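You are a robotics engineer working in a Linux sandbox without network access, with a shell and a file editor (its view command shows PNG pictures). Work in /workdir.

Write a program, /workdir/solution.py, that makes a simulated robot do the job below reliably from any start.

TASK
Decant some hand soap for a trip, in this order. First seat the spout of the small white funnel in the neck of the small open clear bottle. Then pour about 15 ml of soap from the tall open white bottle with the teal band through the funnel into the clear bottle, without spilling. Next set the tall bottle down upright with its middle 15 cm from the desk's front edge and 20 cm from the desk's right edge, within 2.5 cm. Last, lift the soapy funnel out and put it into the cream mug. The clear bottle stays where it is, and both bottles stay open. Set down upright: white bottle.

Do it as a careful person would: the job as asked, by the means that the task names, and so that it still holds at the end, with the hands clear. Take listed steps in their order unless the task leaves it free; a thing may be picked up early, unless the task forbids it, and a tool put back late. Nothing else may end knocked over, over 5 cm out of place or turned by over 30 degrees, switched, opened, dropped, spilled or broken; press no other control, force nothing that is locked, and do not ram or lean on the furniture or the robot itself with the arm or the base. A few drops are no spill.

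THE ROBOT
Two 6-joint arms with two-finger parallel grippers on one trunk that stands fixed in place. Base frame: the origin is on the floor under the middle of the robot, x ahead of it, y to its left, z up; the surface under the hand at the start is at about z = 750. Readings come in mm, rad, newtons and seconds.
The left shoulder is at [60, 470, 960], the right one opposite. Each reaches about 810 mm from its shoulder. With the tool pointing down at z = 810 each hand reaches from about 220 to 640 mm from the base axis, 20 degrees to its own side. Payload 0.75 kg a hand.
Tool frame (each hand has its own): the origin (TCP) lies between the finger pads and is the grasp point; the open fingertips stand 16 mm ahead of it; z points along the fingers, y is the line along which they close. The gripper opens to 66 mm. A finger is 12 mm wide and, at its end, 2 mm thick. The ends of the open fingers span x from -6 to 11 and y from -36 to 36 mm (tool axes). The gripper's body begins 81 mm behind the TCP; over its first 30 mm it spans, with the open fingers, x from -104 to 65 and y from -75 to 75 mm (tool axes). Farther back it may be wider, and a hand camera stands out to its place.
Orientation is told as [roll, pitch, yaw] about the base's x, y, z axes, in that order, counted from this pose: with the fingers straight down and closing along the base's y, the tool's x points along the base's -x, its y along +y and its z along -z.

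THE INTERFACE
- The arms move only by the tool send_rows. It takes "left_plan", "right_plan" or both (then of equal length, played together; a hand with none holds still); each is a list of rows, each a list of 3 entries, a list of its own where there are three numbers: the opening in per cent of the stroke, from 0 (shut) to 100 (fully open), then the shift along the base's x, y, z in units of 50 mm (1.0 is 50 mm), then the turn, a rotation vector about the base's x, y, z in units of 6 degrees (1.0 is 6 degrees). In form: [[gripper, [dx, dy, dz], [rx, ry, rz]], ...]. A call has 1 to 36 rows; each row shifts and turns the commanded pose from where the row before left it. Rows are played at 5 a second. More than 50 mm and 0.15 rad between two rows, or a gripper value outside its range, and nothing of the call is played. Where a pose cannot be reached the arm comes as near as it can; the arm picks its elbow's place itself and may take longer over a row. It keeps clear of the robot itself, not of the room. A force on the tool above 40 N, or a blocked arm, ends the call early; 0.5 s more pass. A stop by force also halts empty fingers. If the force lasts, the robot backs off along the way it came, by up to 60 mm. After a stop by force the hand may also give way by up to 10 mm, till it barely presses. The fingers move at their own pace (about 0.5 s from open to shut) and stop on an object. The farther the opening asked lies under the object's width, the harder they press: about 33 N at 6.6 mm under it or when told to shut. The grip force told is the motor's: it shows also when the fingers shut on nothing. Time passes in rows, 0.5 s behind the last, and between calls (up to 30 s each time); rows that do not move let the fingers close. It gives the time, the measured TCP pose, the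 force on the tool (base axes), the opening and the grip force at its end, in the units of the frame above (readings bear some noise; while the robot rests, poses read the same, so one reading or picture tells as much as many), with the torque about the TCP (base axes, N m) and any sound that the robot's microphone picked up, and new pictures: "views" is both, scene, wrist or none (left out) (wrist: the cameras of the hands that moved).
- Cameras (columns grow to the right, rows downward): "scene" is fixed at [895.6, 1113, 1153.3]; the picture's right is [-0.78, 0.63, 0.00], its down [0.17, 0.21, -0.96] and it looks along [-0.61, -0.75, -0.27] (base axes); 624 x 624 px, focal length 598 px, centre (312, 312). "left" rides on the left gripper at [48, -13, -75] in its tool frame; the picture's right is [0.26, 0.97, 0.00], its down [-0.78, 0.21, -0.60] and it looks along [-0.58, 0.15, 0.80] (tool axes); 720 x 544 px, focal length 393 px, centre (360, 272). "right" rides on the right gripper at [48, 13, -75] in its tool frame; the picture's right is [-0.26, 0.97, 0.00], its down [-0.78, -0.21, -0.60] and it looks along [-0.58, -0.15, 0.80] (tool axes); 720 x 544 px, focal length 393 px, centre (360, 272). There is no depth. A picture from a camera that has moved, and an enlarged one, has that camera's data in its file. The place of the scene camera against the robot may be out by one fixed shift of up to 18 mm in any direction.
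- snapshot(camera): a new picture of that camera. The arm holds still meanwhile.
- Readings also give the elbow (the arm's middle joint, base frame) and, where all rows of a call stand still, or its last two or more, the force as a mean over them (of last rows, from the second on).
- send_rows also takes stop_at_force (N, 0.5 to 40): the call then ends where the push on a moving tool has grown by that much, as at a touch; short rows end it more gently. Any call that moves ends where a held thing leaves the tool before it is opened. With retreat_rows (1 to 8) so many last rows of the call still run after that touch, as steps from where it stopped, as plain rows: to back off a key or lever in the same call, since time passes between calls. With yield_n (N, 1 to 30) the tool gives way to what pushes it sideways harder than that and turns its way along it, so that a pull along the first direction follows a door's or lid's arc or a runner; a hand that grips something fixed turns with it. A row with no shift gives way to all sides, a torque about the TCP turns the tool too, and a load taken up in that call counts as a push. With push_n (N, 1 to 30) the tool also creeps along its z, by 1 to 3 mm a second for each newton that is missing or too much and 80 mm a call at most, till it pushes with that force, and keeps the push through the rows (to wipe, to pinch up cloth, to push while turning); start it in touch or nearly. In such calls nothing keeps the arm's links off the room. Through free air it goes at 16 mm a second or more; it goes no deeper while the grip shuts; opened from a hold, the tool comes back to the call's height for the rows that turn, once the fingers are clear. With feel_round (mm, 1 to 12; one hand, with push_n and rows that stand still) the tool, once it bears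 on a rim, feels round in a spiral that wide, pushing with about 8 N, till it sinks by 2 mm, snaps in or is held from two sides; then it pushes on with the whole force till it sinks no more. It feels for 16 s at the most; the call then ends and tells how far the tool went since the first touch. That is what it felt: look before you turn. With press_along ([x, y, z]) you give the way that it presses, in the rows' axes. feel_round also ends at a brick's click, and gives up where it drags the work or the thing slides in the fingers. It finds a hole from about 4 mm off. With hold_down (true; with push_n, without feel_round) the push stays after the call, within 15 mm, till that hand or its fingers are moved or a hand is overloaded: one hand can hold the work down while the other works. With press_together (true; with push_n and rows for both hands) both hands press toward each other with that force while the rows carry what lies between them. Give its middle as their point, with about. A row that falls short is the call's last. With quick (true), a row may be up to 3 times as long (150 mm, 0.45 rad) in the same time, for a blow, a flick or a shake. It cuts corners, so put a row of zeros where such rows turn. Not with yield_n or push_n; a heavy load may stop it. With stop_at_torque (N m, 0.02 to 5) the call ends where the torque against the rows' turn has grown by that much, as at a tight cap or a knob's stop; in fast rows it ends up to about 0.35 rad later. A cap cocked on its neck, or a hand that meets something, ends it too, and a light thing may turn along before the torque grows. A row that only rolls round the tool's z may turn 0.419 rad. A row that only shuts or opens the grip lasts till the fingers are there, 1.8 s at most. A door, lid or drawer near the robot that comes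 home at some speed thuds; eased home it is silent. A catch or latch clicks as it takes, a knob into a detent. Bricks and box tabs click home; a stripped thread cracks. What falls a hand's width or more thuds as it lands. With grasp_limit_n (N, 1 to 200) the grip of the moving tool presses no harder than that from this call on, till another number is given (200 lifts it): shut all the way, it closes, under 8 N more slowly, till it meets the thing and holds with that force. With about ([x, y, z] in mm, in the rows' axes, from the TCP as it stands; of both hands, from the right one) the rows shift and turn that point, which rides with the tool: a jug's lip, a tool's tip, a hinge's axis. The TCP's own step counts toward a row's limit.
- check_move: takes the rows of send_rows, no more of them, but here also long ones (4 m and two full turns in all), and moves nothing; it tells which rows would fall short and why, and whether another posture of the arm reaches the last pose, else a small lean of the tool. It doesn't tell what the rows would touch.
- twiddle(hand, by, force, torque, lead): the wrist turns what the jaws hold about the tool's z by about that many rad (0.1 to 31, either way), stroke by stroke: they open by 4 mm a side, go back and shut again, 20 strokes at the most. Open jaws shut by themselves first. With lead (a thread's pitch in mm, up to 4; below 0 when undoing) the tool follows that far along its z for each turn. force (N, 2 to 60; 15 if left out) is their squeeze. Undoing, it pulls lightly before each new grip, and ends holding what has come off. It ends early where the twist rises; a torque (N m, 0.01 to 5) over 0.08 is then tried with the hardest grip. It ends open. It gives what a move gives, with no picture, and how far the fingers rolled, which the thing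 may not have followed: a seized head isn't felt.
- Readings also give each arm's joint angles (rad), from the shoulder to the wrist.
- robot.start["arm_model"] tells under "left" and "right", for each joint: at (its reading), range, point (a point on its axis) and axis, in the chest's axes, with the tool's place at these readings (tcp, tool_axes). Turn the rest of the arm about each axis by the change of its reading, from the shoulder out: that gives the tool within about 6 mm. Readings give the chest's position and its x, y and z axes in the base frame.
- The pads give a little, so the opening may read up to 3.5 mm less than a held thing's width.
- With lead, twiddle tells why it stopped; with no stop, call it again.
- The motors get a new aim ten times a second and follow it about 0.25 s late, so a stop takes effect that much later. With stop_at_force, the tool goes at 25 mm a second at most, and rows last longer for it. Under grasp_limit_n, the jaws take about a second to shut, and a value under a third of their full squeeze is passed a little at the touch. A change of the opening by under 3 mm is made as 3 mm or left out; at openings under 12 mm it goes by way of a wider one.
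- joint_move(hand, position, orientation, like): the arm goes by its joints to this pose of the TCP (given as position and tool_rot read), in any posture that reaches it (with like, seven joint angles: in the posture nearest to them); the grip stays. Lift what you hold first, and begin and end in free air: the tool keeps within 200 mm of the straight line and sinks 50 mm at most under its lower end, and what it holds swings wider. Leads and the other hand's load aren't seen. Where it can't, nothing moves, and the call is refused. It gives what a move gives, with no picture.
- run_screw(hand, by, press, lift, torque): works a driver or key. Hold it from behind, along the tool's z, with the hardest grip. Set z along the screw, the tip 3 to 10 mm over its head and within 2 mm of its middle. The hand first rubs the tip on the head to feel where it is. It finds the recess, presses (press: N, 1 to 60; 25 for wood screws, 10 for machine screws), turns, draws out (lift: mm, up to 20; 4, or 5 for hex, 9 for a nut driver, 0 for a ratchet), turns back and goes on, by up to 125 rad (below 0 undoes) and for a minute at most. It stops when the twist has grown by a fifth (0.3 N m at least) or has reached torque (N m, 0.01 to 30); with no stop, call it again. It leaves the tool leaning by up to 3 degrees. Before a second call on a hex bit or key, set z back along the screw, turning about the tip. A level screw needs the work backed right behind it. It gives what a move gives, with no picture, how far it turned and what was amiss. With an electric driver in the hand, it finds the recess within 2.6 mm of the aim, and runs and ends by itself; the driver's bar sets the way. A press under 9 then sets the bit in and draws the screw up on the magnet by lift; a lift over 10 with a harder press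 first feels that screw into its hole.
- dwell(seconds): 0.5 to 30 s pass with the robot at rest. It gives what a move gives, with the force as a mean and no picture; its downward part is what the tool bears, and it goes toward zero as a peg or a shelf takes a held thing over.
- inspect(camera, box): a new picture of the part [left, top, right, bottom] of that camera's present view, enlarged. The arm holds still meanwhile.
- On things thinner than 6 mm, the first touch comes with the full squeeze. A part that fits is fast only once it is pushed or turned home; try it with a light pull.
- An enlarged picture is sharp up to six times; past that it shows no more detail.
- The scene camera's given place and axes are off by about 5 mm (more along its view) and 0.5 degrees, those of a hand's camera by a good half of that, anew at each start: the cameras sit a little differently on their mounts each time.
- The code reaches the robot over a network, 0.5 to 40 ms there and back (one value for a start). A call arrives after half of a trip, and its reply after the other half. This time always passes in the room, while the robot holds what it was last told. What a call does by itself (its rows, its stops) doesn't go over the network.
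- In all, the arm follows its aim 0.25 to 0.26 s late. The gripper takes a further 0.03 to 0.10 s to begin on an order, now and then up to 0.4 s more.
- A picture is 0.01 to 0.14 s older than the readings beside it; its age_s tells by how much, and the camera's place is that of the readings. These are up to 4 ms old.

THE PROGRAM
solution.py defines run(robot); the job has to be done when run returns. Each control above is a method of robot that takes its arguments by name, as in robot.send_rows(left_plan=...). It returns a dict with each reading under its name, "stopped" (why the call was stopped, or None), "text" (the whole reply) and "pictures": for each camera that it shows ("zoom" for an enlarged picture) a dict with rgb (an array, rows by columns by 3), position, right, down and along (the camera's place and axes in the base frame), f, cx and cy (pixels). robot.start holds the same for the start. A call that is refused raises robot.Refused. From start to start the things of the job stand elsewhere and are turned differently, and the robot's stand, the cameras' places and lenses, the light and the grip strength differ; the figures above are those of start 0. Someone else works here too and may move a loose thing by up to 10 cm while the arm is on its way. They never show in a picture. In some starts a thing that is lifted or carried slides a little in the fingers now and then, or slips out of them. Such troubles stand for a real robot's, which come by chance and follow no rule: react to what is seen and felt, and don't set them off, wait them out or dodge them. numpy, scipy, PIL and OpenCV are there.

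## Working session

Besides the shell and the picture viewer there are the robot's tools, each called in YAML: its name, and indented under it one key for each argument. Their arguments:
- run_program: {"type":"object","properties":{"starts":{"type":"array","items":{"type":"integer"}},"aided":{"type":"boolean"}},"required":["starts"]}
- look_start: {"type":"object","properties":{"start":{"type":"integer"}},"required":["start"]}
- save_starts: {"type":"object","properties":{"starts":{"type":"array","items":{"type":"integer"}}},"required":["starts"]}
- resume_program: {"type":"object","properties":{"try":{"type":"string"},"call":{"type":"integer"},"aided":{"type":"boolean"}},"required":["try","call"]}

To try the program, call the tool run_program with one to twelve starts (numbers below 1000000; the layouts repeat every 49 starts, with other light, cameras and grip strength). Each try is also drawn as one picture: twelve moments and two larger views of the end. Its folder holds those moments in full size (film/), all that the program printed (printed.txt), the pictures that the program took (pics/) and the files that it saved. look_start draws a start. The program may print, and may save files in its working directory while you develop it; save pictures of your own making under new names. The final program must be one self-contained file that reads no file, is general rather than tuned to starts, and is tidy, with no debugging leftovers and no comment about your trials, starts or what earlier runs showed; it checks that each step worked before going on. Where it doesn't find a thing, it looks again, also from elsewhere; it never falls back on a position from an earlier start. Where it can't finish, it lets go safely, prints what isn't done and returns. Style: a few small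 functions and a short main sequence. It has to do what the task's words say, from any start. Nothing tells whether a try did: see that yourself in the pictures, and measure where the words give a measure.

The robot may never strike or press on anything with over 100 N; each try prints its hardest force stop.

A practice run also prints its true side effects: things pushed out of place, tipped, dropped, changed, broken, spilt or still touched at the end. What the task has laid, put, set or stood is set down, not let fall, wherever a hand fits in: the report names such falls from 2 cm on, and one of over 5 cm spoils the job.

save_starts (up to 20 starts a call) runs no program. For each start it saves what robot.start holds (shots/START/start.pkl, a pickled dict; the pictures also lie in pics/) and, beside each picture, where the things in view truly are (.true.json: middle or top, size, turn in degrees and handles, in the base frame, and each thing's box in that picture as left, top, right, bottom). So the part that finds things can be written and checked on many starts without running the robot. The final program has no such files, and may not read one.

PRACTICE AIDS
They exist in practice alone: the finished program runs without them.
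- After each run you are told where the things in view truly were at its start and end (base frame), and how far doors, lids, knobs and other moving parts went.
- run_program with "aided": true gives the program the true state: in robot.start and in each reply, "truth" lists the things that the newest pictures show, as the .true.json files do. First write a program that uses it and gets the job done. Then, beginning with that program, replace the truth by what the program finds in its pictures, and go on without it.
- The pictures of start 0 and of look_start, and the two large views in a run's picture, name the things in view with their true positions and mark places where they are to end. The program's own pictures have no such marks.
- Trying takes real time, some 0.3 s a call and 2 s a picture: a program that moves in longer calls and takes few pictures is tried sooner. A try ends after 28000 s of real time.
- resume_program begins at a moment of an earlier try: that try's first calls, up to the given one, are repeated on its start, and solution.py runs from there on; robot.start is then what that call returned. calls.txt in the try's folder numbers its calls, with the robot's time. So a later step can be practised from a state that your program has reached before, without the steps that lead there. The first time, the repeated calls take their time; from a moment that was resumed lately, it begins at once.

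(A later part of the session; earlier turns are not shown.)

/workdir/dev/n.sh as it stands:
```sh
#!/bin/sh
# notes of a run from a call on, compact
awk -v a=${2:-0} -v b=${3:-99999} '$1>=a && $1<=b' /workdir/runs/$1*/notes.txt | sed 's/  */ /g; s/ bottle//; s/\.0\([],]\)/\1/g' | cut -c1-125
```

run_program:
  starts: [124,125,127,128,129,131,132,134,136,138,140,141]
  aided: true

```text
start 124: the program ran to its end; ended at 506 s after 315 calls; force stops 0; side effects: none; picture: runs/053_start124/film.png
truly, at the start (base frame, mm): small funnel middle [377.0, 76.0, 779.0], turned -83.0 degrees; travel spray bottle middle [490.0, 13.0, 789.0], turned 70.0 degrees; soap refill bottle middle [416.0, -120.0, 840.0], turned 23.0 degrees; desk front top [320.0, 280.0, 750.0], turned -90.0 degrees; mug middle [313.0, 330.0, 797.0], turned 134.0 degrees; refill cap middle [500.0, -230.0, 759.0], turned -90.0 degrees; clear sprayer hood middle [620.0, 1.0, 836.0], turned -90.0 degrees; sprayer button middle [620.0, 1.0, 837.0], slid to -0.0 (shut 0.0, open 4.0); sprayer top middle [620.0, 0.0, 790.0], turned -90.0 degrees
truly, at the end (base frame, mm): small funnel middle [318.0, 319.0, 775.0], turned 70.0 degrees; travel spray bottle middle [491.0, 13.0, 789.0], turned 73.0 degrees; soap refill bottle middle [340.0, -152.0, 840.0], turned 32.0 degrees; desk front top [320.0, 280.0, 750.0], turned -90.0 degrees; mug middle [311.0, 329.0, 797.0], turned 129.0 degrees; refill cap middle [500.0, -230.0, 759.0], turned -90.0 degrees
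truly, parts that move: sprayer button slides from 0 (shut) to 4 (open) mm: -0 at the start, -0 to -0 on the way, -0 at the end; right desk drawer slides from 0 (shut) to 350 (open) mm: 0 at the start, 0 to 0 on the way, 0 at the end; hand soap pump slides from 0 (shut) to 13 (open) mm: -0 at the start, -0 to -0 on the way, -0 at the end
seat_funnel: the funnel is not where it was
done, 16 ml poured

start 125: the program ran to its end; ended at 424 s after 313 calls; force stops 0; side effects: none; picture: runs/053_start125/film.png
truly, at the start (base frame, mm): small funnel middle [335.0, -36.0, 779.0], turned 27.0 degrees; travel spray bottle middle [449.0, -113.0, 789.0], turned 101.0 degrees; soap refill bottle middle [377.0, -203.0, 840.0], turned -71.0 degrees; desk front top [270.0, 180.0, 750.0], turned -90.0 degrees; mug middle [258.0, 208.0, 797.0], turned 49.0 degrees; clear sprayer hood middle [570.0, -99.0, 836.0], turned -90.0 degrees; sprayer button middle [570.0, -99.0, 837.0], slid to -0.0 (shut 0.0, open 4.0); sprayer top middle [570.0, -100.0, 790.0], turned -90.0 degrees; crumpled tissue middle [572.0, 219.0, 757.0], its own corners [[505.0, 232.0, 760.0], [558.0, 155.0, 758.0], [638.0, 199.0, 756.0], [603.0, 286.0, 755.0]], 74% lying open; refill cap middle [450.0, -330.0, 759.0], turned -90.0 degrees; pointed cap middle [676.0, -165.0, 841.0], turned -90.0 degrees; leather pouch middle [703.0, -2.0, 789.0]; hand soap pump middle [676.0, -286.0, 937.0], slid to -0.0 (shut 0.0, open 13.0)
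truly, at the end (base frame, mm): small funnel middle [246.0, 200.0, 776.0], turned 138.0 degrees; travel spray bottle middle [448.0, -112.0, 789.0], turned 101.0 degrees; soap refill bottle middle [305.0, -258.0, 840.0], turned -74.0 degrees; desk front top [270.0, 180.0, 750.0], turned -90.0 degrees; mug middle [257.0, 207.0, 797.0], turned 46.0 degrees; refill cap middle [450.0, -330.0, 759.0], turned -90.0 degrees
truly, parts that move: sprayer button slides from 0 (shut) to 4 (open) mm: -0 at the start, -0 to -0 on the way, -0 at the end; hand soap pump slides from 0 (shut) to 13 (open) mm: -0 at the start, -0 to -0 on the way, -0 at the end
done, 15 ml poured

start 127: the program ran to its end; ended at 428 s after 300 calls; force stops 0; side effects: none; picture: runs/053_start127/film.png
truly, at the start (base frame, mm): small funnel middle [254.0, 88.0, 779.0], turned -161.0 degrees; travel spray bottle middle [437.0, -95.0, 789.0], turned -133.0 degrees; soap refill bottle middle [363.0, -198.0, 840.0], turned 167.0 degrees; desk front top [270.0, 180.0, 750.0], turned -90.0 degrees; mug middle [322.0, 254.0, 797.0], turned -36.0 degrees; clear sprayer hood middle [570.0, -99.0, 836.0], turned -90.0 degrees; sprayer button middle [570.0, -99.0, 837.0], slid to -0.0 (shut 0.0, open 4.0); sprayer top middle [570.0, -100.0, 790.0], turned -90.0 degrees; refill cap middle [450.0, -330.0, 759.0], turned -90.0 degrees; hand soap pump middle [676.0, -286.0, 937.0], slid to -0.0 (shut 0.0, open 13.0); pointed cap middle [676.0, -165.0, 841.0], turned -90.0 degrees; hand soap bottle collar middle [684.0, -293.0, 836.0], turned -132.0 degrees; round cap middle [683.0, -200.0, 829.0], turned -82.0 degrees; saline bottle middle [676.0, -165.0, 787.0], turned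 -90.0 degrees; cooling lotion bottle middle [683.0, -200.0, 788.0], turned -82.0 degrees; hand soap bottle middle [684.0, -293.0, 828.0], turned -132.0 degrees
truly, at the end (base frame, mm): small funnel middle [304.0, 270.0, 774.0], turned -118.0 degrees; travel spray bottle middle [438.0, -96.0, 789.0], turned -133.0 degrees; soap refill bottle middle [294.0, -250.0, 840.0], turned 163.0 degrees; desk front top [270.0, 180.0, 750.0], turned -90.0 degrees; mug middle [321.0, 255.0, 797.0], turned -35.0 degrees; refill cap middle [450.0, -330.0, 759.0], turned -90.0 degrees
truly, parts that move: sprayer button slides from 0 (shut) to 4 (open) mm: -0 at the start, -0 to -0 on the way, -0 at the end; hand soap pump slides from 0 (shut) to 13 (open) mm: -0 at the start, -0 to -0 on the way, -0 at the end
done, 16 ml poured

start 128: the program ran to its end; ended at 478 s after 350 calls; force stops 0; side effects: none; picture: runs/053_start128/film.png
truly, at the start (base frame, mm): small funnel middle [444.0, 21.0, 779.0], turned 150.0 degrees; travel spray bottle middle [492.0, -61.0, 789.0], turned -12.0 degrees; soap refill bottle middle [407.0, -139.0, 840.0], turned 4.0 degrees; desk front top [320.0, 230.0, 750.0], turned -90.0 degrees; mug middle [249.0, 153.0, 797.0], turned 72.0 degrees; clear sprayer hood middle [620.0, -49.0, 836.0], turned -90.0 degrees; sprayer button middle [620.0, -49.0, 837.0], slid to -0.0 (shut 0.0, open 4.0); sprayer top middle [620.0, -49.0, 790.0], turned -90.0 degrees; refill cap middle [500.0, -280.0, 759.0], turned -90.0 degrees; crumpled tissue middle [622.0, 269.0, 757.0], its own corners [[555.0, 282.0, 760.0], [608.0, 205.0, 758.0], [688.0, 249.0, 756.0], [653.0, 336.0, 755.0]], 74% lying open; hand soap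 pump middle [726.0, -236.0, 937.0], slid to -0.0 (shut 0.0, open 13.0)
truly, at the end (base frame, mm): small funnel middle [240.0, 135.0, 786.0], turned -178.0 degrees; travel spray bottle middle [492.0, -60.0, 789.0], turned -12.0 degrees; soap refill bottle middle [343.0, -203.0, 840.0], turned 8.0 degrees; desk front top [320.0, 230.0, 750.0], turned -90.0 degrees; mug middle [248.0, 152.0, 797.0], turned 70.0 degrees; refill cap middle [500.0, -280.0, 759.0], turned -90.0 degrees
truly, parts that move: sprayer button slides from 0 (shut) to 4 (open) mm: -0 at the start, -0 to -0 on the way, -0 at the end; hand soap pump slides from 0 (shut) to 13 (open) mm: -0 at the start, -0 to -0 on the way, -0 at the end; right desk drawer slides from 0 (shut) to 350 (open) mm: 0 at the start, 0 to 0 on the way, 0 at the end
done, 15 ml poured

start 129: the program ran to its end; ended at 797 s after 472 calls; force stops 0; side effects: none; picture: runs/053_start129/film.png
truly, at the start (base frame, mm): small funnel middle [422.0, 51.0, 779.0], turned -108.0 degrees; travel spray bottle middle [491.0, -45.0, 789.0], turned -154.0 degrees; soap refill bottle middle [392.0, -144.0, 840.0], turned 1.0 degrees; desk front top [320.0, 230.0, 750.0], turned -90.0 degrees; mug middle [291.0, 226.0, 797.0], turned 171.0 degrees; refill cap middle [500.0, -280.0, 759.0], turned -90.0 degrees; clear sprayer hood middle [620.0, -49.0, 836.0], turned -90.0 degrees; sprayer button middle [620.0, -49.0, 837.0], slid to -0.0 (shut 0.0, open 4.0); sprayer top middle [620.0, -49.0, 790.0], turned -90.0 degrees; hand soap pump middle [726.0, -236.0, 937.0], slid to -0.0 (shut 0.0, open 13.0); crumpled tissue middle [622.0, 269.0, 757.0], its own corners [[555.0, 282.0, 760.0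], [608.0, 205.0, 758.0], [688.0, 249.0, 756.0], [653.0, 336.0, 755.0]], 74% lying open; pointed cap middle [727.0, -115.0, 841.0], turned -90.0 degrees; hand soap bottle collar middle [734.0, -243.0, 836.0], turned -132.0 degrees
truly, at the end (base frame, mm): small funnel middle [304.0, 228.0, 775.0], turned 20.0 degrees; travel spray bottle middle [492.0, -44.0, 789.0], turned -152.0 degrees; soap refill bottle middle [339.0, -206.0, 840.0], turned 13.0 degrees; desk front top [320.0, 230.0, 750.0], turned -90.0 degrees; mug middle [291.0, 229.0, 797.0], turned 168.0 degrees; refill cap middle [500.0, -280.0, 759.0], turned -90.0 degrees
truly, parts that move: sprayer button slides from 0 (shut) to 4 (open) mm: -0 at the start, -0 to -0 on the way, -0 at the end; hand soap pump slides from 0 (shut) to 13 (open) mm: -0 at the start, -0 to -0 on the way, -0 at the end; right desk drawer slides from 0 (shut) to 350 (open) mm: 0 at the start, 0 to 0 on the way, 0 at the end; laptop lid turns from 0 (shut) to 135 (open) degrees: -0 at the start, -0 to -0 on the way, -0 at the end
seat_funnel: the funnel is not where it was
pour: the tall bottle has slid in the fingers
pour: the tall bottle has slid in the fingers
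done, 15 ml poured

start 131: the program ran to its end; ended at 395 s after 265 calls; force stops 0; side effects: none; picture: runs/053_start131/film.png
truly, at the start (base frame, mm): small funnel middle [334.0, 50.0, 779.0], turned 63.0 degrees; travel spray bottle middle [491.0, -13.0, 789.0], turned -133.0 degrees; soap refill bottle middle [425.0, -144.0, 840.0], turned -166.0 degrees; desk front top [320.0, 230.0, 750.0], turned -90.0 degrees; mug middle [368.0, 266.0, 797.0], turned 18.0 degrees; clear sprayer hood middle [620.0, -49.0, 836.0], turned -90.0 degrees; sprayer button middle [620.0, -49.0, 837.0], slid to -0.0 (shut 0.0, open 4.0); refill cap middle [500.0, -280.0, 759.0], turned -90.0 degrees; sprayer top middle [620.0, -49.0, 790.0], turned -90.0 degrees; hand soap pump middle [726.0, -236.0, 937.0], slid to -0.0 (shut 0.0, open 13.0); pointed cap middle [727.0, -115.0, 841.0], turned -90.0 degrees; hand soap bottle collar middle [734.0, -243.0, 836.0], turned -132.0 degrees; round cap middle [733.0, -149.0, 829.0], turned -82.0 degrees
truly, at the end (base frame, mm): small funnel middle [347.0, 264.0, 775.0], turned 176.0 degrees; travel spray bottle middle [495.0, -19.0, 789.0], turned -133.0 degrees; soap refill bottle middle [329.0, -201.0, 840.0], turned -164.0 degrees; mug middle [368.0, 265.0, 797.0], turned 18.0 degrees; refill cap middle [500.0, -280.0, 759.0], turned -90.0 degrees
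truly, parts that move: sprayer button slides from 0 (shut) to 4 (open) mm: -0 at the start, -0 to -0 on the way, -0 at the end; hand soap pump slides from 0 (shut) to 13 (open) mm: -0 at the start, -0 to -0 on the way, -0 at the end; right desk drawer slides from 0 (shut) to 350 (open) mm: 0 at the start, 0 to 0 on the way, 0 at the end
done, 15 ml poured

start 132: the program ran to its end; ended at 399 s after 253 calls; force stops 0; side effects: none; picture: runs/053_start132/film.png
truly, at the start (base frame, mm): small funnel middle [274.0, 142.0, 779.0], turned 56.0 degrees; travel spray bottle middle [453.0, -12.0, 789.0], turned -127.0 degrees; soap refill bottle middle [378.0, -99.0, 840.0], turned 141.0 degrees; desk front top [270.0, 280.0, 750.0], turned -90.0 degrees; mug middle [311.0, 249.0, 797.0], turned -178.0 degrees; refill cap middle [450.0, -230.0, 759.0], turned -90.0 degrees; clear sprayer hood middle [570.0, 1.0, 836.0], turned -90.0 degrees; sprayer button middle [570.0, 1.0, 837.0], slid to -0.0 (shut 0.0, open 4.0); sprayer top middle [570.0, 1.0, 790.0], turned -90.0 degrees; hand soap pump middle [676.0, -186.0, 937.0], slid to -0.0 (shut 0.0, open 13.0)
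truly, at the end (base frame, mm): small funnel middle [325.0, 254.0, 775.0], turned -105.0 degrees; travel spray bottle middle [453.0, -12.0, 789.0], turned -126.0 degrees; soap refill bottle middle [288.0, -153.0, 840.0], turned 154.0 degrees; desk front top [270.0, 280.0, 750.0], turned -90.0 degrees; mug middle [311.0, 249.0, 797.0], turned -178.0 degrees; refill cap middle [450.0, -230.0, 759.0], turned -90.0 degrees
truly, parts that move: sprayer button slides from 0 (shut) to 4 (open) mm: -0 at the start, -0 to -0 on the way, -0 at the end; hand soap pump slides from 0 (shut) to 13 (open) mm: -0 at the start, -0 to -0 on the way, -0 at the end
done, 16 ml poured

start 134: the program ran to its end; ended at 399 s after 270 calls; force stops 0; side effects: none; picture: runs/053_start134/film.png
truly, at the start (base frame, mm): small funnel middle [347.0, 121.0, 779.0], turned 13.0 degrees; travel spray bottle middle [498.0, -18.0, 789.0], turned 83.0 degrees; soap refill bottle middle [422.0, -167.0, 840.0], turned -18.0 degrees; desk front top [320.0, 230.0, 750.0], turned -90.0 degrees; mug middle [305.0, 351.0, 797.0], turned 80.0 degrees; clear sprayer hood middle [620.0, -49.0, 836.0], turned -90.0 degrees; sprayer button middle [620.0, -49.0, 837.0], slid to -0.0 (shut 0.0, open 4.0); refill cap middle [500.0, -280.0, 759.0], turned -90.0 degrees; sprayer top middle [620.0, -49.0, 790.0], turned -90.0 degrees; crumpled tissue middle [622.0, 269.0, 757.0], its own corners [[555.0, 282.0, 760.0], [608.0, 205.0, 758.0], [688.0, 249.0, 756.0], [653.0, 336.0, 755.0]], 74% lying open
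truly, at the end (base frame, mm): small funnel middle [296.0, 335.0, 775.0], turned 68.0 degrees; travel spray bottle middle [497.0, -18.0, 789.0], turned 84.0 degrees; soap refill bottle middle [359.0, -202.0, 840.0], turned -15.0 degrees; desk front top [320.0, 230.0, 750.0], turned -90.0 degrees; mug middle [305.0, 351.0, 797.0], turned 80.0 degrees; refill cap middle [500.0, -280.0, 759.0], turned -90.0 degrees
truly, parts that move: sprayer button slides from 0 (shut) to 4 (open) mm: -0 at the start, -0 to -0 on the way, -0 at the end; right desk drawer slides from 0 (shut) to 350 (open) mm: 0 at the start, 0 to 0 on the way, 0 at the end; hand soap pump slides from 0 (shut) to 13 (open) mm: -0 at the start, -0 to -0 on the way, -0 at the end
done, 14 ml poured

start 136: the program ran to its end; ended at 446 s after 320 calls; force stops 0; side effects: none; picture: runs/053_start136/film.png
truly, at the start (base frame, mm): small funnel middle [372.0, 3.0, 779.0], turned -30.0 degrees; travel spray bottle middle [452.0, -70.0, 789.0], turned -50.0 degrees; soap refill bottle middle [370.0, -148.0, 840.0], turned -123.0 degrees; desk front top [270.0, 230.0, 750.0], turned -90.0 degrees; mug middle [274.0, 182.0, 797.0], turned 39.0 degrees; refill cap middle [450.0, -280.0, 759.0], turned -90.0 degrees; hand soap pump middle [676.0, -236.0, 937.0], slid to -0.0 (shut 0.0, open 13.0); clear sprayer hood middle [570.0, -49.0, 836.0], turned -90.0 degrees; sprayer button middle [570.0, -49.0, 837.0], slid to -0.0 (shut 0.0, open 4.0); sprayer top middle [570.0, -49.0, 790.0], turned -90.0 degrees; hand soap bottle collar middle [684.0, -243.0, 836.0], turned -132.0 degrees; pointed cap middle [677.0, -115.0, 841.0], turned -90.0 degrees; round cap middle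 [683.0, -149.0, 829.0], turned -82.0 degrees; hand soap bottle middle [684.0, -243.0, 828.0], turned -132.0 degrees; crumpled tissue middle [572.0, 269.0, 757.0], its own corners [[505.0, 282.0, 760.0], [558.0, 205.0, 758.0], [638.0, 249.0, 756.0], [603.0, 336.0, 755.0]], 74% lying open; cooling lotion bottle middle [683.0, -149.0, 788.0], turned -82.0 degrees
truly, at the end (base frame, mm): small funnel middle [257.0, 174.0, 786.0], turned -33.0 degrees; travel spray bottle middle [451.0, -69.0, 789.0], turned -51.0 degrees; soap refill bottle middle [287.0, -202.0, 840.0], turned -118.0 degrees; desk front top [270.0, 230.0, 750.0], turned -90.0 degrees; mug middle [273.0, 183.0, 797.0], turned 39.0 degrees; refill cap middle [450.0, -280.0, 759.0], turned -90.0 degrees
truly, parts that move: hand soap pump slides from 0 (shut) to 13 (open) mm: -0 at the start, -0 to -0 on the way, -0 at the end; sprayer button slides from 0 (shut) to 4 (open) mm: -0 at the start, -0 to -0 on the way, -0 at the end
done, 15 ml poured

start 138: the program ran to its end; ended at 692 s after 460 calls; force stops 0; side effects: none; picture: runs/053_start138/film.png
truly, at the start (base frame, mm): small funnel middle [276.0, 82.0, 779.0], turned 26.0 degrees; travel spray bottle middle [451.0, 23.0, 789.0], turned -163.0 degrees; soap refill bottle middle [364.0, -118.0, 840.0], turned -174.0 degrees; desk front top [270.0, 280.0, 750.0], turned -90.0 degrees; mug middle [287.0, 195.0, 797.0], turned 95.0 degrees; clear sprayer hood middle [570.0, 1.0, 836.0], turned -90.0 degrees; sprayer button middle [570.0, 1.0, 837.0], slid to -0.0 (shut 0.0, open 4.0); refill cap middle [450.0, -230.0, 759.0], turned -90.0 degrees; sprayer top middle [570.0, 0.0, 790.0], turned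 -90.0 degrees; hand soap pump middle [676.0, -186.0, 937.0], slid to -0.0 (shut 0.0, open 13.0)
truly, at the end (base frame, mm): small funnel middle [287.0, 178.0, 785.0], turned -50.0 degrees; travel spray bottle middle [450.0, 23.0, 789.0], turned -162.0 degrees; soap refill bottle middle [287.0, -149.0, 840.0], turned -156.0 degrees; desk front top [270.0, 280.0, 750.0], turned -90.0 degrees; mug middle [287.0, 195.0, 797.0], turned 95.0 degrees; refill cap middle [450.0, -230.0, 759.0], turned -90.0 degrees
truly, parts that move: sprayer button slides from 0 (shut) to 4 (open) mm: -0 at the start, -0 to -0 on the way, -0 at the end; hand soap pump slides from 0 (shut) to 13 (open) mm: -0 at the start, -0 to -0 on the way, -0 at the end
done, 15 ml poured

start 140: the program ran to its end; ended at 489 s after 288 calls; force stops 0; side effects: none; picture: runs/053_start140/film.png
truly, at the start (base frame, mm): small funnel middle [370.0, 105.0, 779.0], turned 91.0 degrees; travel spray bottle middle [441.0, -82.0, 789.0], turned 103.0 degrees; soap refill bottle middle [376.0, -199.0, 840.0], turned -106.0 degrees; desk front top [270.0, 180.0, 750.0], turned -90.0 degrees; mug middle [377.0, 203.0, 797.0], turned -16.0 degrees; clear sprayer hood middle [570.0, -99.0, 836.0], turned -90.0 degrees; sprayer button middle [570.0, -99.0, 837.0], slid to -0.0 (shut 0.0, open 4.0); refill cap middle [450.0, -330.0, 759.0], turned -90.0 degrees; sprayer top middle [570.0, -100.0, 790.0], turned -90.0 degrees; hand soap pump middle [676.0, -286.0, 937.0], slid to -0.0 (shut 0.0, open 13.0)
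truly, at the end (base frame, mm): small funnel middle [355.0, 211.0, 775.0], turned 39.0 degrees; travel spray bottle middle [441.0, -82.0, 789.0], turned 103.0 degrees; soap refill bottle middle [291.0, -253.0, 840.0], turned -103.0 degrees; desk front top [270.0, 180.0, 750.0], turned -90.0 degrees; mug middle [377.0, 203.0, 797.0], turned -16.0 degrees; refill cap middle [450.0, -330.0, 759.0], turned -90.0 degrees
truly, parts that move: sprayer button slides from 0 (shut) to 4 (open) mm: -0 at the start, -0 to -0 on the way, -0 at the end; hand soap pump slides from 0 (shut) to 13 (open) mm: -0 at the start, -0 to -0 on the way, -0 at the end
done, 15 ml poured

start 141: the program ran to its end; ended at 437 s after 203 calls; force stops 0; side effects: none; picture: runs/053_start141/film.png
truly, at the start (base frame, mm): small funnel middle [293.0, 1.0, 779.0], turned 62.0 degrees; travel spray bottle middle [498.0, -116.0, 789.0], turned -168.0 degrees; soap refill bottle middle [407.0, -191.0, 840.0], turned 27.0 degrees; desk front top [320.0, 180.0, 750.0], turned -90.0 degrees; mug middle [428.0, 222.0, 797.0], turned 179.0 degrees; clear sprayer hood middle [620.0, -99.0, 836.0], turned -90.0 degrees; sprayer button middle [620.0, -99.0, 837.0], slid to -0.0 (shut 0.0, open 4.0); refill cap middle [500.0, -330.0, 759.0], turned -90.0 degrees; sprayer top middle [620.0, -99.0, 790.0], turned -90.0 degrees; hand soap pump middle [726.0, -286.0, 937.0], slid to -0.0 (shut 0.0, open 13.0)
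truly, at the end (base frame, mm): small funnel middle [388.0, -33.0, 779.0], turned -60.0 degrees; travel spray bottle middle [498.0, -116.0, 789.0], turned -168.0 degrees; soap refill bottle middle [407.0, -191.0, 840.0], turned 27.0 degrees; desk front top [320.0, 180.0, 750.0], turned -90.0 degrees; mug middle [428.0, 222.0, 797.0], turned 179.0 degrees; refill cap middle [500.0, -330.0, 759.0], turned -90.0 degrees
truly, parts that move: sprayer button slides from 0 (shut) to 4 (open) mm: -0 at the start, -0 to -0 on the way, -0 at the end; hand soap pump slides from 0 (shut) to 13 (open) mm: -0 at the start, -0 to -0 on the way, -0 at the end; right desk drawer slides from 0 (shut) to 350 (open) mm: 0 at the start, 0 to 0 on the way, 0 at the end
seat_funnel: the funnel is not where it was
seat_funnel: the left arm does not reach
seat_funnel: the left arm does not reach
seat_funnel: the left arm does not reach
seat_funnel: the left arm does not reach
seat_funnel: the left arm does not reach
seat_funnel: the left arm does not reach
seat_funnel: the left arm does not reach
not done: seat_funnel, pour, set_down, stow_funnel
```

```bash
cd /workdir; ls; wc -l src/*.py; sh dev/n.sh 053_start141 | head -80
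```

```text
dev
notes.txt
pics
runs
shots
solution.py
src
src_bak_049
start0
  101 src/a_geometry.py
  162 src/b_arm.py
  294 src/c_vision.py
  234 src/d_room.py
  363 src/e_steps.py
   47 src/f_main.py
 1201 total
 1 true funnel [293, 1, 779] 0
 1 true clear [498, -116, 789] 0
 1 true tall [407, -191, 840] 0
 1 true mug [428, 222, 797] 0
 30 calibration 8.92 [ 0.3 -0.2 -0.5 -1.6 1.4 -1.2] [ 0.6 -0.4 0.5 -0.7 -1.2 1.8]
 33 corner 188.00 -448.00 0.66 0.60 192.00 0.44
 33 search tall [ 408. -188. 750.] ax[0. 0.] 0.59 0.12
 33 search mug [444. 228. 750.] ax[0. 0.] 0.40 0.08
 33 search funnel [292. 4. 750.] ax[0. 0.] 0.44 0.11
 33 search clear [ 500. -112. 750.] ax[0. 0.] 0.36 0.15
 33 funnel grip left -100.00 50.00 14.38
 36 see left funnel [294.5 0.3 747.7] ax[-1.4 -0.2] 0.56
 37 true funnel [376, -8, 765] 69
 38 true funnel [377, -8, 765] 69
 39 see left funnel [310.9 -4. 764.6] ax[-1.4 -1.1] 0.10
 39 TROUBLE seat_funnel the funnel is not where it was
 70 search tall [ 408. -188. 750.] ax[0. 0.] 0.63 0.11
 70 search mug [444. 224. 750.] ax[0. 0.] 0.39 0.08
 70 search funnel [404. 232. 750.] ax[0. 0.] 0.10 0.06
 70 search funnel [379. -32.7 754.6] ax[-24.2 90.2] z0.36 0.20 0.11
 70 viewpoint right 20.00 55.00 330.00 19.00 32.89 56.05
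 73 see right funnel [383.9 -32.2 759.3] ax[-37.5 85.4] z0.36 0.51
 74 search clear [ 500. -112. 750.] ax[0. 0.] 0.34 0.15
 74 funnel grip left 0.00 50.00 14.38
 77 see left funnel [389.1 -30.5 756.2] ax[-38.1 85.3] z0.36 0.49
 79 see left funnel [389.7 -30.7 755.3] ax[-37.9 85.3] z0.36 0.48
 81 see left funnel [389.3 -30.3 755.7] ax[-38.1 85.4] z0.36 0.53
 83 see left funnel [389.2 -30.5 755.5] ax[-38.1 85.4] z0.35 0.55
 86 see left funnel [389.2 -30.7 755.4] ax[-38.1 85.4] z0.35 0.54
 90 true funnel [377, -9, 766] 69
 90 shut 50.70 [46.5 0.8 44.4] ax[-77. 0.1] z-0.64
 91 true funnel [374, -7, 801] 63
 92 see left funnel [384.4 -28.7 785.5] ax[-34.7 81.5] z0.46 0.58
 92 TROUBLE seat_funnel the left arm does not reach
 93 true funnel [375, -8, 852] 63
 94 true funnel [374, -9, 853] 63
 95 true funnel [375, -9, 854] 63
 97 true funnel [238, 406, 1068] 40
 98 true funnel [237, 406, 1068] 40
100 true funnel [237, 407, 1068] 40
102 true funnel [236, 407, 1068] 40
108 true funnel [235, 407, 1068] 40
109 search tall [ 408. -188. 750.] ax[0. 0.] 0.70 0.14
109 search mug [444. 228. 750.] ax[0. 0.] 0.46 0.13
109 search clear [ 500. -112. 750.] ax[0. 0.] 0.40 0.15
109 TROUBLE seat_funnel the left arm does not reach
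113 true funnel [235, 412, 1055] 45
114 true funnel [235, 412, 1054] 45
118 true funnel [234, 412, 1054] 45
124 true funnel [234, 412, 1053] 45
125 search tall [ 408. -188. 750.] ax[0. 0.] 0.70 0.16
125 search mug [444. 228. 750.] ax[0. 0.] 0.47 0.14
125 search clear [ 500. -112. 750.] ax[0. 0.] 0.39 0.15
125 TROUBLE seat_funnel the left arm does not reach
126 true funnel [234, 412, 1053] 46
127 true funnel [235, 412, 1053] 46
129 true funnel [234, 413, 1063] 43
130 true funnel [235, 413, 1063] 43
132 true funnel [235, 413, 1064] 43
136 true funnel [235, 413, 1065] 43
138 true funnel [235, 413, 1065] 42
141 search tall [ 408. -188. 750.] ax[0. 0.] 0.66 0.15
141 search mug [444. 228. 750.] ax[0. 0.] 0.46 0.13
141 search clear [ 500. -112. 750.] ax[0. 0.] 0.38 0.17
141 TROUBLE seat_funnel the left arm does not reach
142 true funnel [235, 413, 1066] 42
145 true funnel [235, 412, 1056] 45
148 true funnel [235, 412, 1055] 45
157 search tall [ 408. -188. 750.] ax[0. 0.] 0.71 0.16
157 search mug [444. 228. 750.] ax[0. 0.] 0.47 0.14
157 search clear [ 500. -112. 750.] ax[0. 0.] 0.40 0.18
157 TROUBLE seat_funnel the left arm does not reach
161 true funnel [234, 413, 1063] 43
162 true funnel [234, 413, 1064] 43
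166 true funnel [234, 413, 1065] 43
172 true funnel [234, 413, 1066] 43
173 search tall [ 408. -188. 750.] ax[0. 0.] 0.69 0.15
173 search mug [444. 228. 750.] ax[0. 0.] 0.44 0.15
173 search clear [ 500. -112. 750.] ax[0. 0.] 0.38 0.17
173 TROUBLE seat_funnel the left arm does not reach
```

```bash
cd /workdir; cat src/a_geometry.py src/b_arm.py
```

```text
"""Decant hand soap: seat the funnel, pour 15 ml, set the tall bottle down, put the funnel into the mug.

Lengths are in mm, poses are 4 x 4 matrices in the base frame. All places come from the hand cameras.
"""
import itertools
from collections import namedtuple
from contextlib import suppress

import cv2
import numpy as np
from scipy.ndimage import (gaussian_filter, gaussian_filter1d, map_coordinates, maximum_filter1d, minimum_filter1d,
                           uniform_filter1d)
from scipy.optimize import least_squares, lsq_linear
from scipy.spatial.transform import Rotation

DESK = 750.0
STAND_FRONT, STAND_TOP = 177.0, 832.0  # the plate that the arms stand on
X, Y, UP = np.eye(3)
DOWN = np.diag([-1.0, 1.0, -1.0])


class Trouble(Exception):
    """A step did not work."""


# ---------------------------------------------------------------- geometry

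def length(v):
    return np.linalg.norm(v, axis=-1)


def unit(v):
    return v / length(v)[..., None]


def spin(axis, angle=1.0):
    """Rotation matrices about an axis, for one angle or an array of them."""
    vectors = np.asarray(angle, float)[..., None] * axis
    return Rotation.from_rotvec(vectors.reshape(-1, 3)).as_matrix().reshape(vectors.shape + (3,))


def turn_between(a, b):
    return Rotation.from_matrix(b[:3, :3] @ a[:3, :3].T).as_rotvec()


def pose(position=(0, 0, 0), axes=np.eye(3)):
    out = np.zeros(np.broadcast_shapes(np.shape(position)[:-1], np.shape(axes)[:-2]) + (4, 4))
    out[..., :3, :3], out[..., :3, 3], out[..., 3, 3] = axes, position, 1
    return out


def carry(frame, points):
    """Points of a frame, told in the frame's parent."""
    return np.asarray(points, float) @ np.swapaxes(frame[..., :3, :3], -1, -2) + (
        frame[..., None, :3, 3] if np.ndim(points) > 1 else frame[..., :3, 3])


def raised(frame, height):
    return pose(np.multiply.outer(height, UP)) @ frame


def backed(frame, distance):
    return frame @ pose(np.multiply.outer(distance, -UP))


def heading(yaw):
    return spin(UP, np.radians(yaw))[..., 0]


def bearing(v):
    return np.degrees(np.arctan2(v[..., 1], v[..., 0]))


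def yaw_of(frame):
    """The heading of a tool pose: where it leans to, or, pointing down, the side away from its camera."""
    return bearing(frame[:3, 2] - frame[:3, 0])


def tool(yaw, lean):
    """Tool axes leaning from straight down toward a heading (degrees), with the camera underneath."""
    return spin(UP, np.radians(yaw)) @ spin(-Y, np.radians(lean)) @ DOWN


def tilt_of(frame):
    return np.degrees(np.arctan2(length(frame[..., :2, 2]), frame[..., 2, 2]))


def levelled(frame, position):
    """A frame put upright at a position by the least turn."""
    return pose(position, spin(unit(np.cross(frame[:3, 2], UP) + 1e-12), np.radians(tilt_of(frame))) @ frame[:3, :3])


def between(a, b, steps):
    share = np.arange(1, steps + 1) / steps
    return pose(a[:3, 3] + np.outer(share, b[:3, 3] - a[:3, 3]), spin(turn_between(a, b), share) @ a[:3, :3])


def combinations(*choices):
    return [np.array(column, float) for column in zip(*itertools.product(*choices))]


# ---------------------------------------------------------------- arms

JOINTS = [0, 1, 3, 4, 5, 6]
UPPER_ARM, FOREARM, HAND = np.array([59.5, 0.0, 300.0]), 300.0, 199.7
PLAY = np.array([1.5, 21.0, 6.0, 1.0, 1.5, 1.0]) / 1000  # how far an aim must lead each joint to overcome friction
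LOOSE = PLAY > 0.003
FOLDED = np.array([0, -0.8, 2.9, 0.3, 0.4, 0])  # in this posture, the joints' offsets turn the hand but hardly shift it
OPEN = 66.0
FINGER_BALLS = np.array([(4, 2, 10, 7), (3, 5, -6, 11), (1, 10, -26, 18), (0, 16, -54, 27)], float)
BODY_BALLS = np.array([(0, 50, -95, 30), (0, -50, -95, 30), (0, 0, -100, 38), (50, 0, -85, 24), (-82, 0, -118, 32),
                       (-45, 0, -140, 28), (0, 0, -150, 42), (0, 0, -200, 42)], float)


def both_fingers(parts, opening):
    """Rows (x, y from the inner face, z, ...) of one finger, for both fingers in the tool frame."""
    one = parts + np.eye(parts.shape[1])[1] * opening / 2
    return np.vstack([one, one * (1 - 2 * np.eye(parts.shape[1])[1])])


class Arm:
    """Kinematics and motion of one arm. Angles and poses are the real ones: the readings plus the joints' offsets."""

    def __init__(self, robot, hand):
        self.robot, self.hand, self.other = robot, hand, None
        self.side = 1 if hand == 'left' else -1
        model = robot.start['arm_model'][hand]
        self.shoulder = np.add(model['point'][1], robot.start['chest position'])
        self.limits = np.array(model['range'])[JOINTS]
        self.signs = np.array([-self.side, 1, 1, -self.side, 1, -self.side])
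        self.offset, self.grip, self.claim = np.zeros(6), 100.0, ()  # claim: postures that the other arm has to leave free
        self.holds, self.held, self.width = None, None, 0  # what is in the fingers, its pose in the tool frame, the grip's width
        self.read(robot.start)
        self.mount = self.told_mount = np.linalg.inv(self.pose) @ picture_pose(robot.start['pictures'][hand])
        self.aim, self.arrived, self.slack = self.q, self.q, np.zeros(6)

    def links(self, q):
        """Elbow, wrist and the tool's pose for joint angles."""
        a = np.moveaxis(q * self.signs, -1, 0)
        upper = spin(UP, a[0]) @ spin(Y, a[1])
        fore = upper @ spin(Y, a[2])
        axes = fore @ spin(UP, a[3]) @ spin(Y, a[4]) @ spin(UP, a[5])
        elbow = self.shoulder + upper @ UPPER_ARM
        wrist = elbow + FOREARM * fore[..., 2]
        return elbow, wrist, pose(wrist + HAND * axes[..., 2], axes)

    def joints(self, frame):
        """Joint angles for tool poses, with the wrist always bent the same way. Out of reach, the arm is stretched."""
        x, y, z = np.moveaxis(frame[..., :3, 3] - HAND * frame[..., :3, 2] - self.shoulder, -1, 0)
        upper, crook = length(UPPER_ARM), np.arctan2(UPPER_ARM[0], UPPER_ARM[2])
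        fold = np.arccos(np.clip((x * x + y * y + z * z - upper ** 2 - FOREARM ** 2) / (2 * upper * FOREARM), -1, 1))
        base = np.arctan2(y, x)
        lift = np.arctan2(np.hypot(x, y), z) - np.arctan2(FOREARM * np.sin(fold), upper + FOREARM * np.cos(fold))
        m = spin(-Y, lift + fold) @ spin(-UP, base) @ frame[..., :3, :3]
        return np.stack([base, lift - crook, fold + crook, np.arctan2(m[..., 1, 2], m[..., 0, 2]),
                         np.arccos(np.clip(m[..., 2, 2], -1, 1)), np.arctan2(m[..., 2, 1], -m[..., 2, 0])], -1) * self.signs

    def ease(self, q):
        """How far (rad) postures are from joint limits, a stretched elbow, a straight wrist and self-contact."""
        q = q - self.offset
        limit = np.minimum(q - self.limits[:, 0], self.limits[:, 1] - q).min(-1) - 0.06
        others = (q[..., 2] - 0.72, q[..., 4] - 0.22, 1.45 + q[..., 4] * np.cos(q[..., 5]))
        return np.min([limit, *others], 0)

    def balls(self, q, loaded=True):
        """Balls (x, y, z, radius) that cover the fingers, the hand, the forearm and what is held."""
        elbow, wrist, frame = self.links(q)
        hand = np.vstack([both_fingers(FINGER_BALLS, self.opening), BODY_BALLS])
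        if self.holds and loaded:
            hand = np.vstack([hand, *(np.r_[carry(self.held, z * UP), r] for r, z in self.holds.balls)])
        fore = wrist[..., None, :] + (elbow - wrist)[..., None, :] * np.array([[0.2], [0.45], [0.7], [1.0]])
        centres = np.concatenate([carry(frame, hand[:, :3]), fore], -2)
        return np.concatenate([centres, np.broadcast_to(np.r_[hand[:, 3], [40] * 4][:, None], centres[..., :1].shape)], -1)

    def read(self, reply):
        self.opening = reply[self.hand + '_opening']
        axes = Rotation.from_euler('xyz', reply[self.hand + '_tool_rot']).as_matrix() @ DOWN
        self.locate(pose(reply[self.hand + '_position'], axes))

    def locate(self, told):
        self.q = self.joints(told) + self.offset
        self.pose = self.links(self.q)[2]

    def play(self, aims, rest=0, **options):
        """Send joint aims as rows."""
        rows, frames = [], self.links(np.array([self.aim, *aims]) - self.offset)[2]
        for a, b in zip(frames, frames[1:]):
            shift, turn = b[:3, 3] - a[:3, 3], turn_between(a, b)
            n = int(max(length(shift) / 49, length(turn) / 0.148)) + 1
            rows += [[self.grip, (shift / 50 / n).tolist(), (np.degrees(turn) / 6 / n).tolist()]] * n
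        rows += [[self.grip, [0, 0, 0], [0, 0, 0]]] * rest
        for i in range(0, len(rows), 36):
            reply = self.robot.send_rows(**{self.hand + '_plan': rows[i:i + 36]}, **options)
            self.read(reply)
            self.other.read(reply)
            slipped = self.holds and self.opening < self.width - 6
            if reply['stopped'] or slipped:
                self.aim, self.arrived, self.slack = self.q, self.q, np.zeros(6)
                self.holds = None if slipped else self.holds
                raise Trouble(reply['stopped'] or 'what was held slipped out')
        self.aim = aims[-1] if len(aims) else self.aim

    def follow(self, path, rest=0):
        """Go through joint postures, leading each joint by its play. At rest, the joints creep and use some of it up."""
        self.slack = np.clip(self.slack - (self.q - self.arrived) * LOOSE, -PLAY, PLAY)
        sag, aims = np.clip(self.aim - self.q - self.slack, -0.1, 0.1), []
        for q, step in zip(path, np.diff([self.q, *path], axis=0)):
            self.slack = np.clip(self.slack + PLAY * step / 0.0006, -PLAY, PLAY)
            aims.append(q + sag + self.slack)
        self.play(aims, rest)
        self.arrived = self.q
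        if np.abs(self.q - path[-1]).max() > 0.25:
            raise Trouble(f'the {self.hand} arm is held up')

    def settle(self):
        """Take the lead off the joints, so that they creep no more."""
        lead, self.slack = self.slack, np.zeros(6)
        self.play([self.aim - lead], 3)
        self.arrived = self.q

    def trace(self, frames, rest=0):
        """Go through tool poses, one per row."""
        path = self.joints(frames)
        if self.ease(path).min() < -0.15 or np.abs(np.diff([self.q, *path], axis=0)).max() > 0.6:
            raise Trouble(f'the {self.hand} arm cannot follow its path')
        self.follow(path, rest)

    def move(self, goal, step=25.0, within=None):
        """Go straight to a pose at so many mm a row, then correct till it is within so many mm."""
        span = max(length(goal[:3, 3] - self.pose[:3, 3]), 300 * length(turn_between(self.pose, goal)))
        self.trace(between(self.pose, goal, int(span / step) + 1))
        for _ in range(6 if within else 0):
            if max(length(goal[:3, 3] - self.pose[:3, 3]), 70 * length(turn_between(self.pose, goal))) < within:
                break
            self.trace(goal[None])

    def nudge(self, point, shift):
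        """Shift a point of the tool a little: by the wrist, with the shoulder going one way only and the elbow still."""
        frames = self.links(self.q + np.eye(6) / 1000)[2] @ np.linalg.inv(self.pose)
        slopes = np.c_[carry(frames, point) - point, Rotation.from_matrix(frames[:, :3, :3]).as_rotvec()].T * 1000
        weight, up = np.array([1, 1, 0.2, 10, 10, 10]), float(shift[2] > 0)
        bounds = [-1, -up, 0, -1, -1, -1], [1, 1 - up, 1e-9, 1, 1, 1]
        step = lsq_linear(slopes * weight[:, None], np.r_[shift, 0, 0, 0] * weight, bounds).x
        self.follow(self.q + np.outer([0.5, 1], step), 1)

    def dip(self, point, depth):
        """Lower a point of the tool a little by the shoulder alone, so that nothing goes sideways if it is stopped."""
        self.follow(self.q + np.outer([0.5, 1], np.eye(6)[1] * depth / length((point - self.shoulder)[:2])), 1)

    def glide(self, way):
        """Go through a few joint postures, straight in joint space."""
        self.follow(np.vstack([np.linspace(a, b, int((np.abs(b - a) * [14, 14, 12, 8, 9, 8]).max()) + 2)[1:]
                               for a, b in zip(way, way[1:])]))

    def set_opening(self, mm, squeeze=200):
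        self.grip = float(np.clip(mm / OPEN * 100, 0, 100))
        self.play([], 1, grasp_limit_n=squeeze)
        self.play([], 3)

    def calibrate(self, offset, mount):
        self.offset, self.mount = offset, mount
        self.q, self.aim, self.arrived = self.q + offset, self.aim + offset, self.arrived + offset
        self.pose = self.links(self.q)[2]
```

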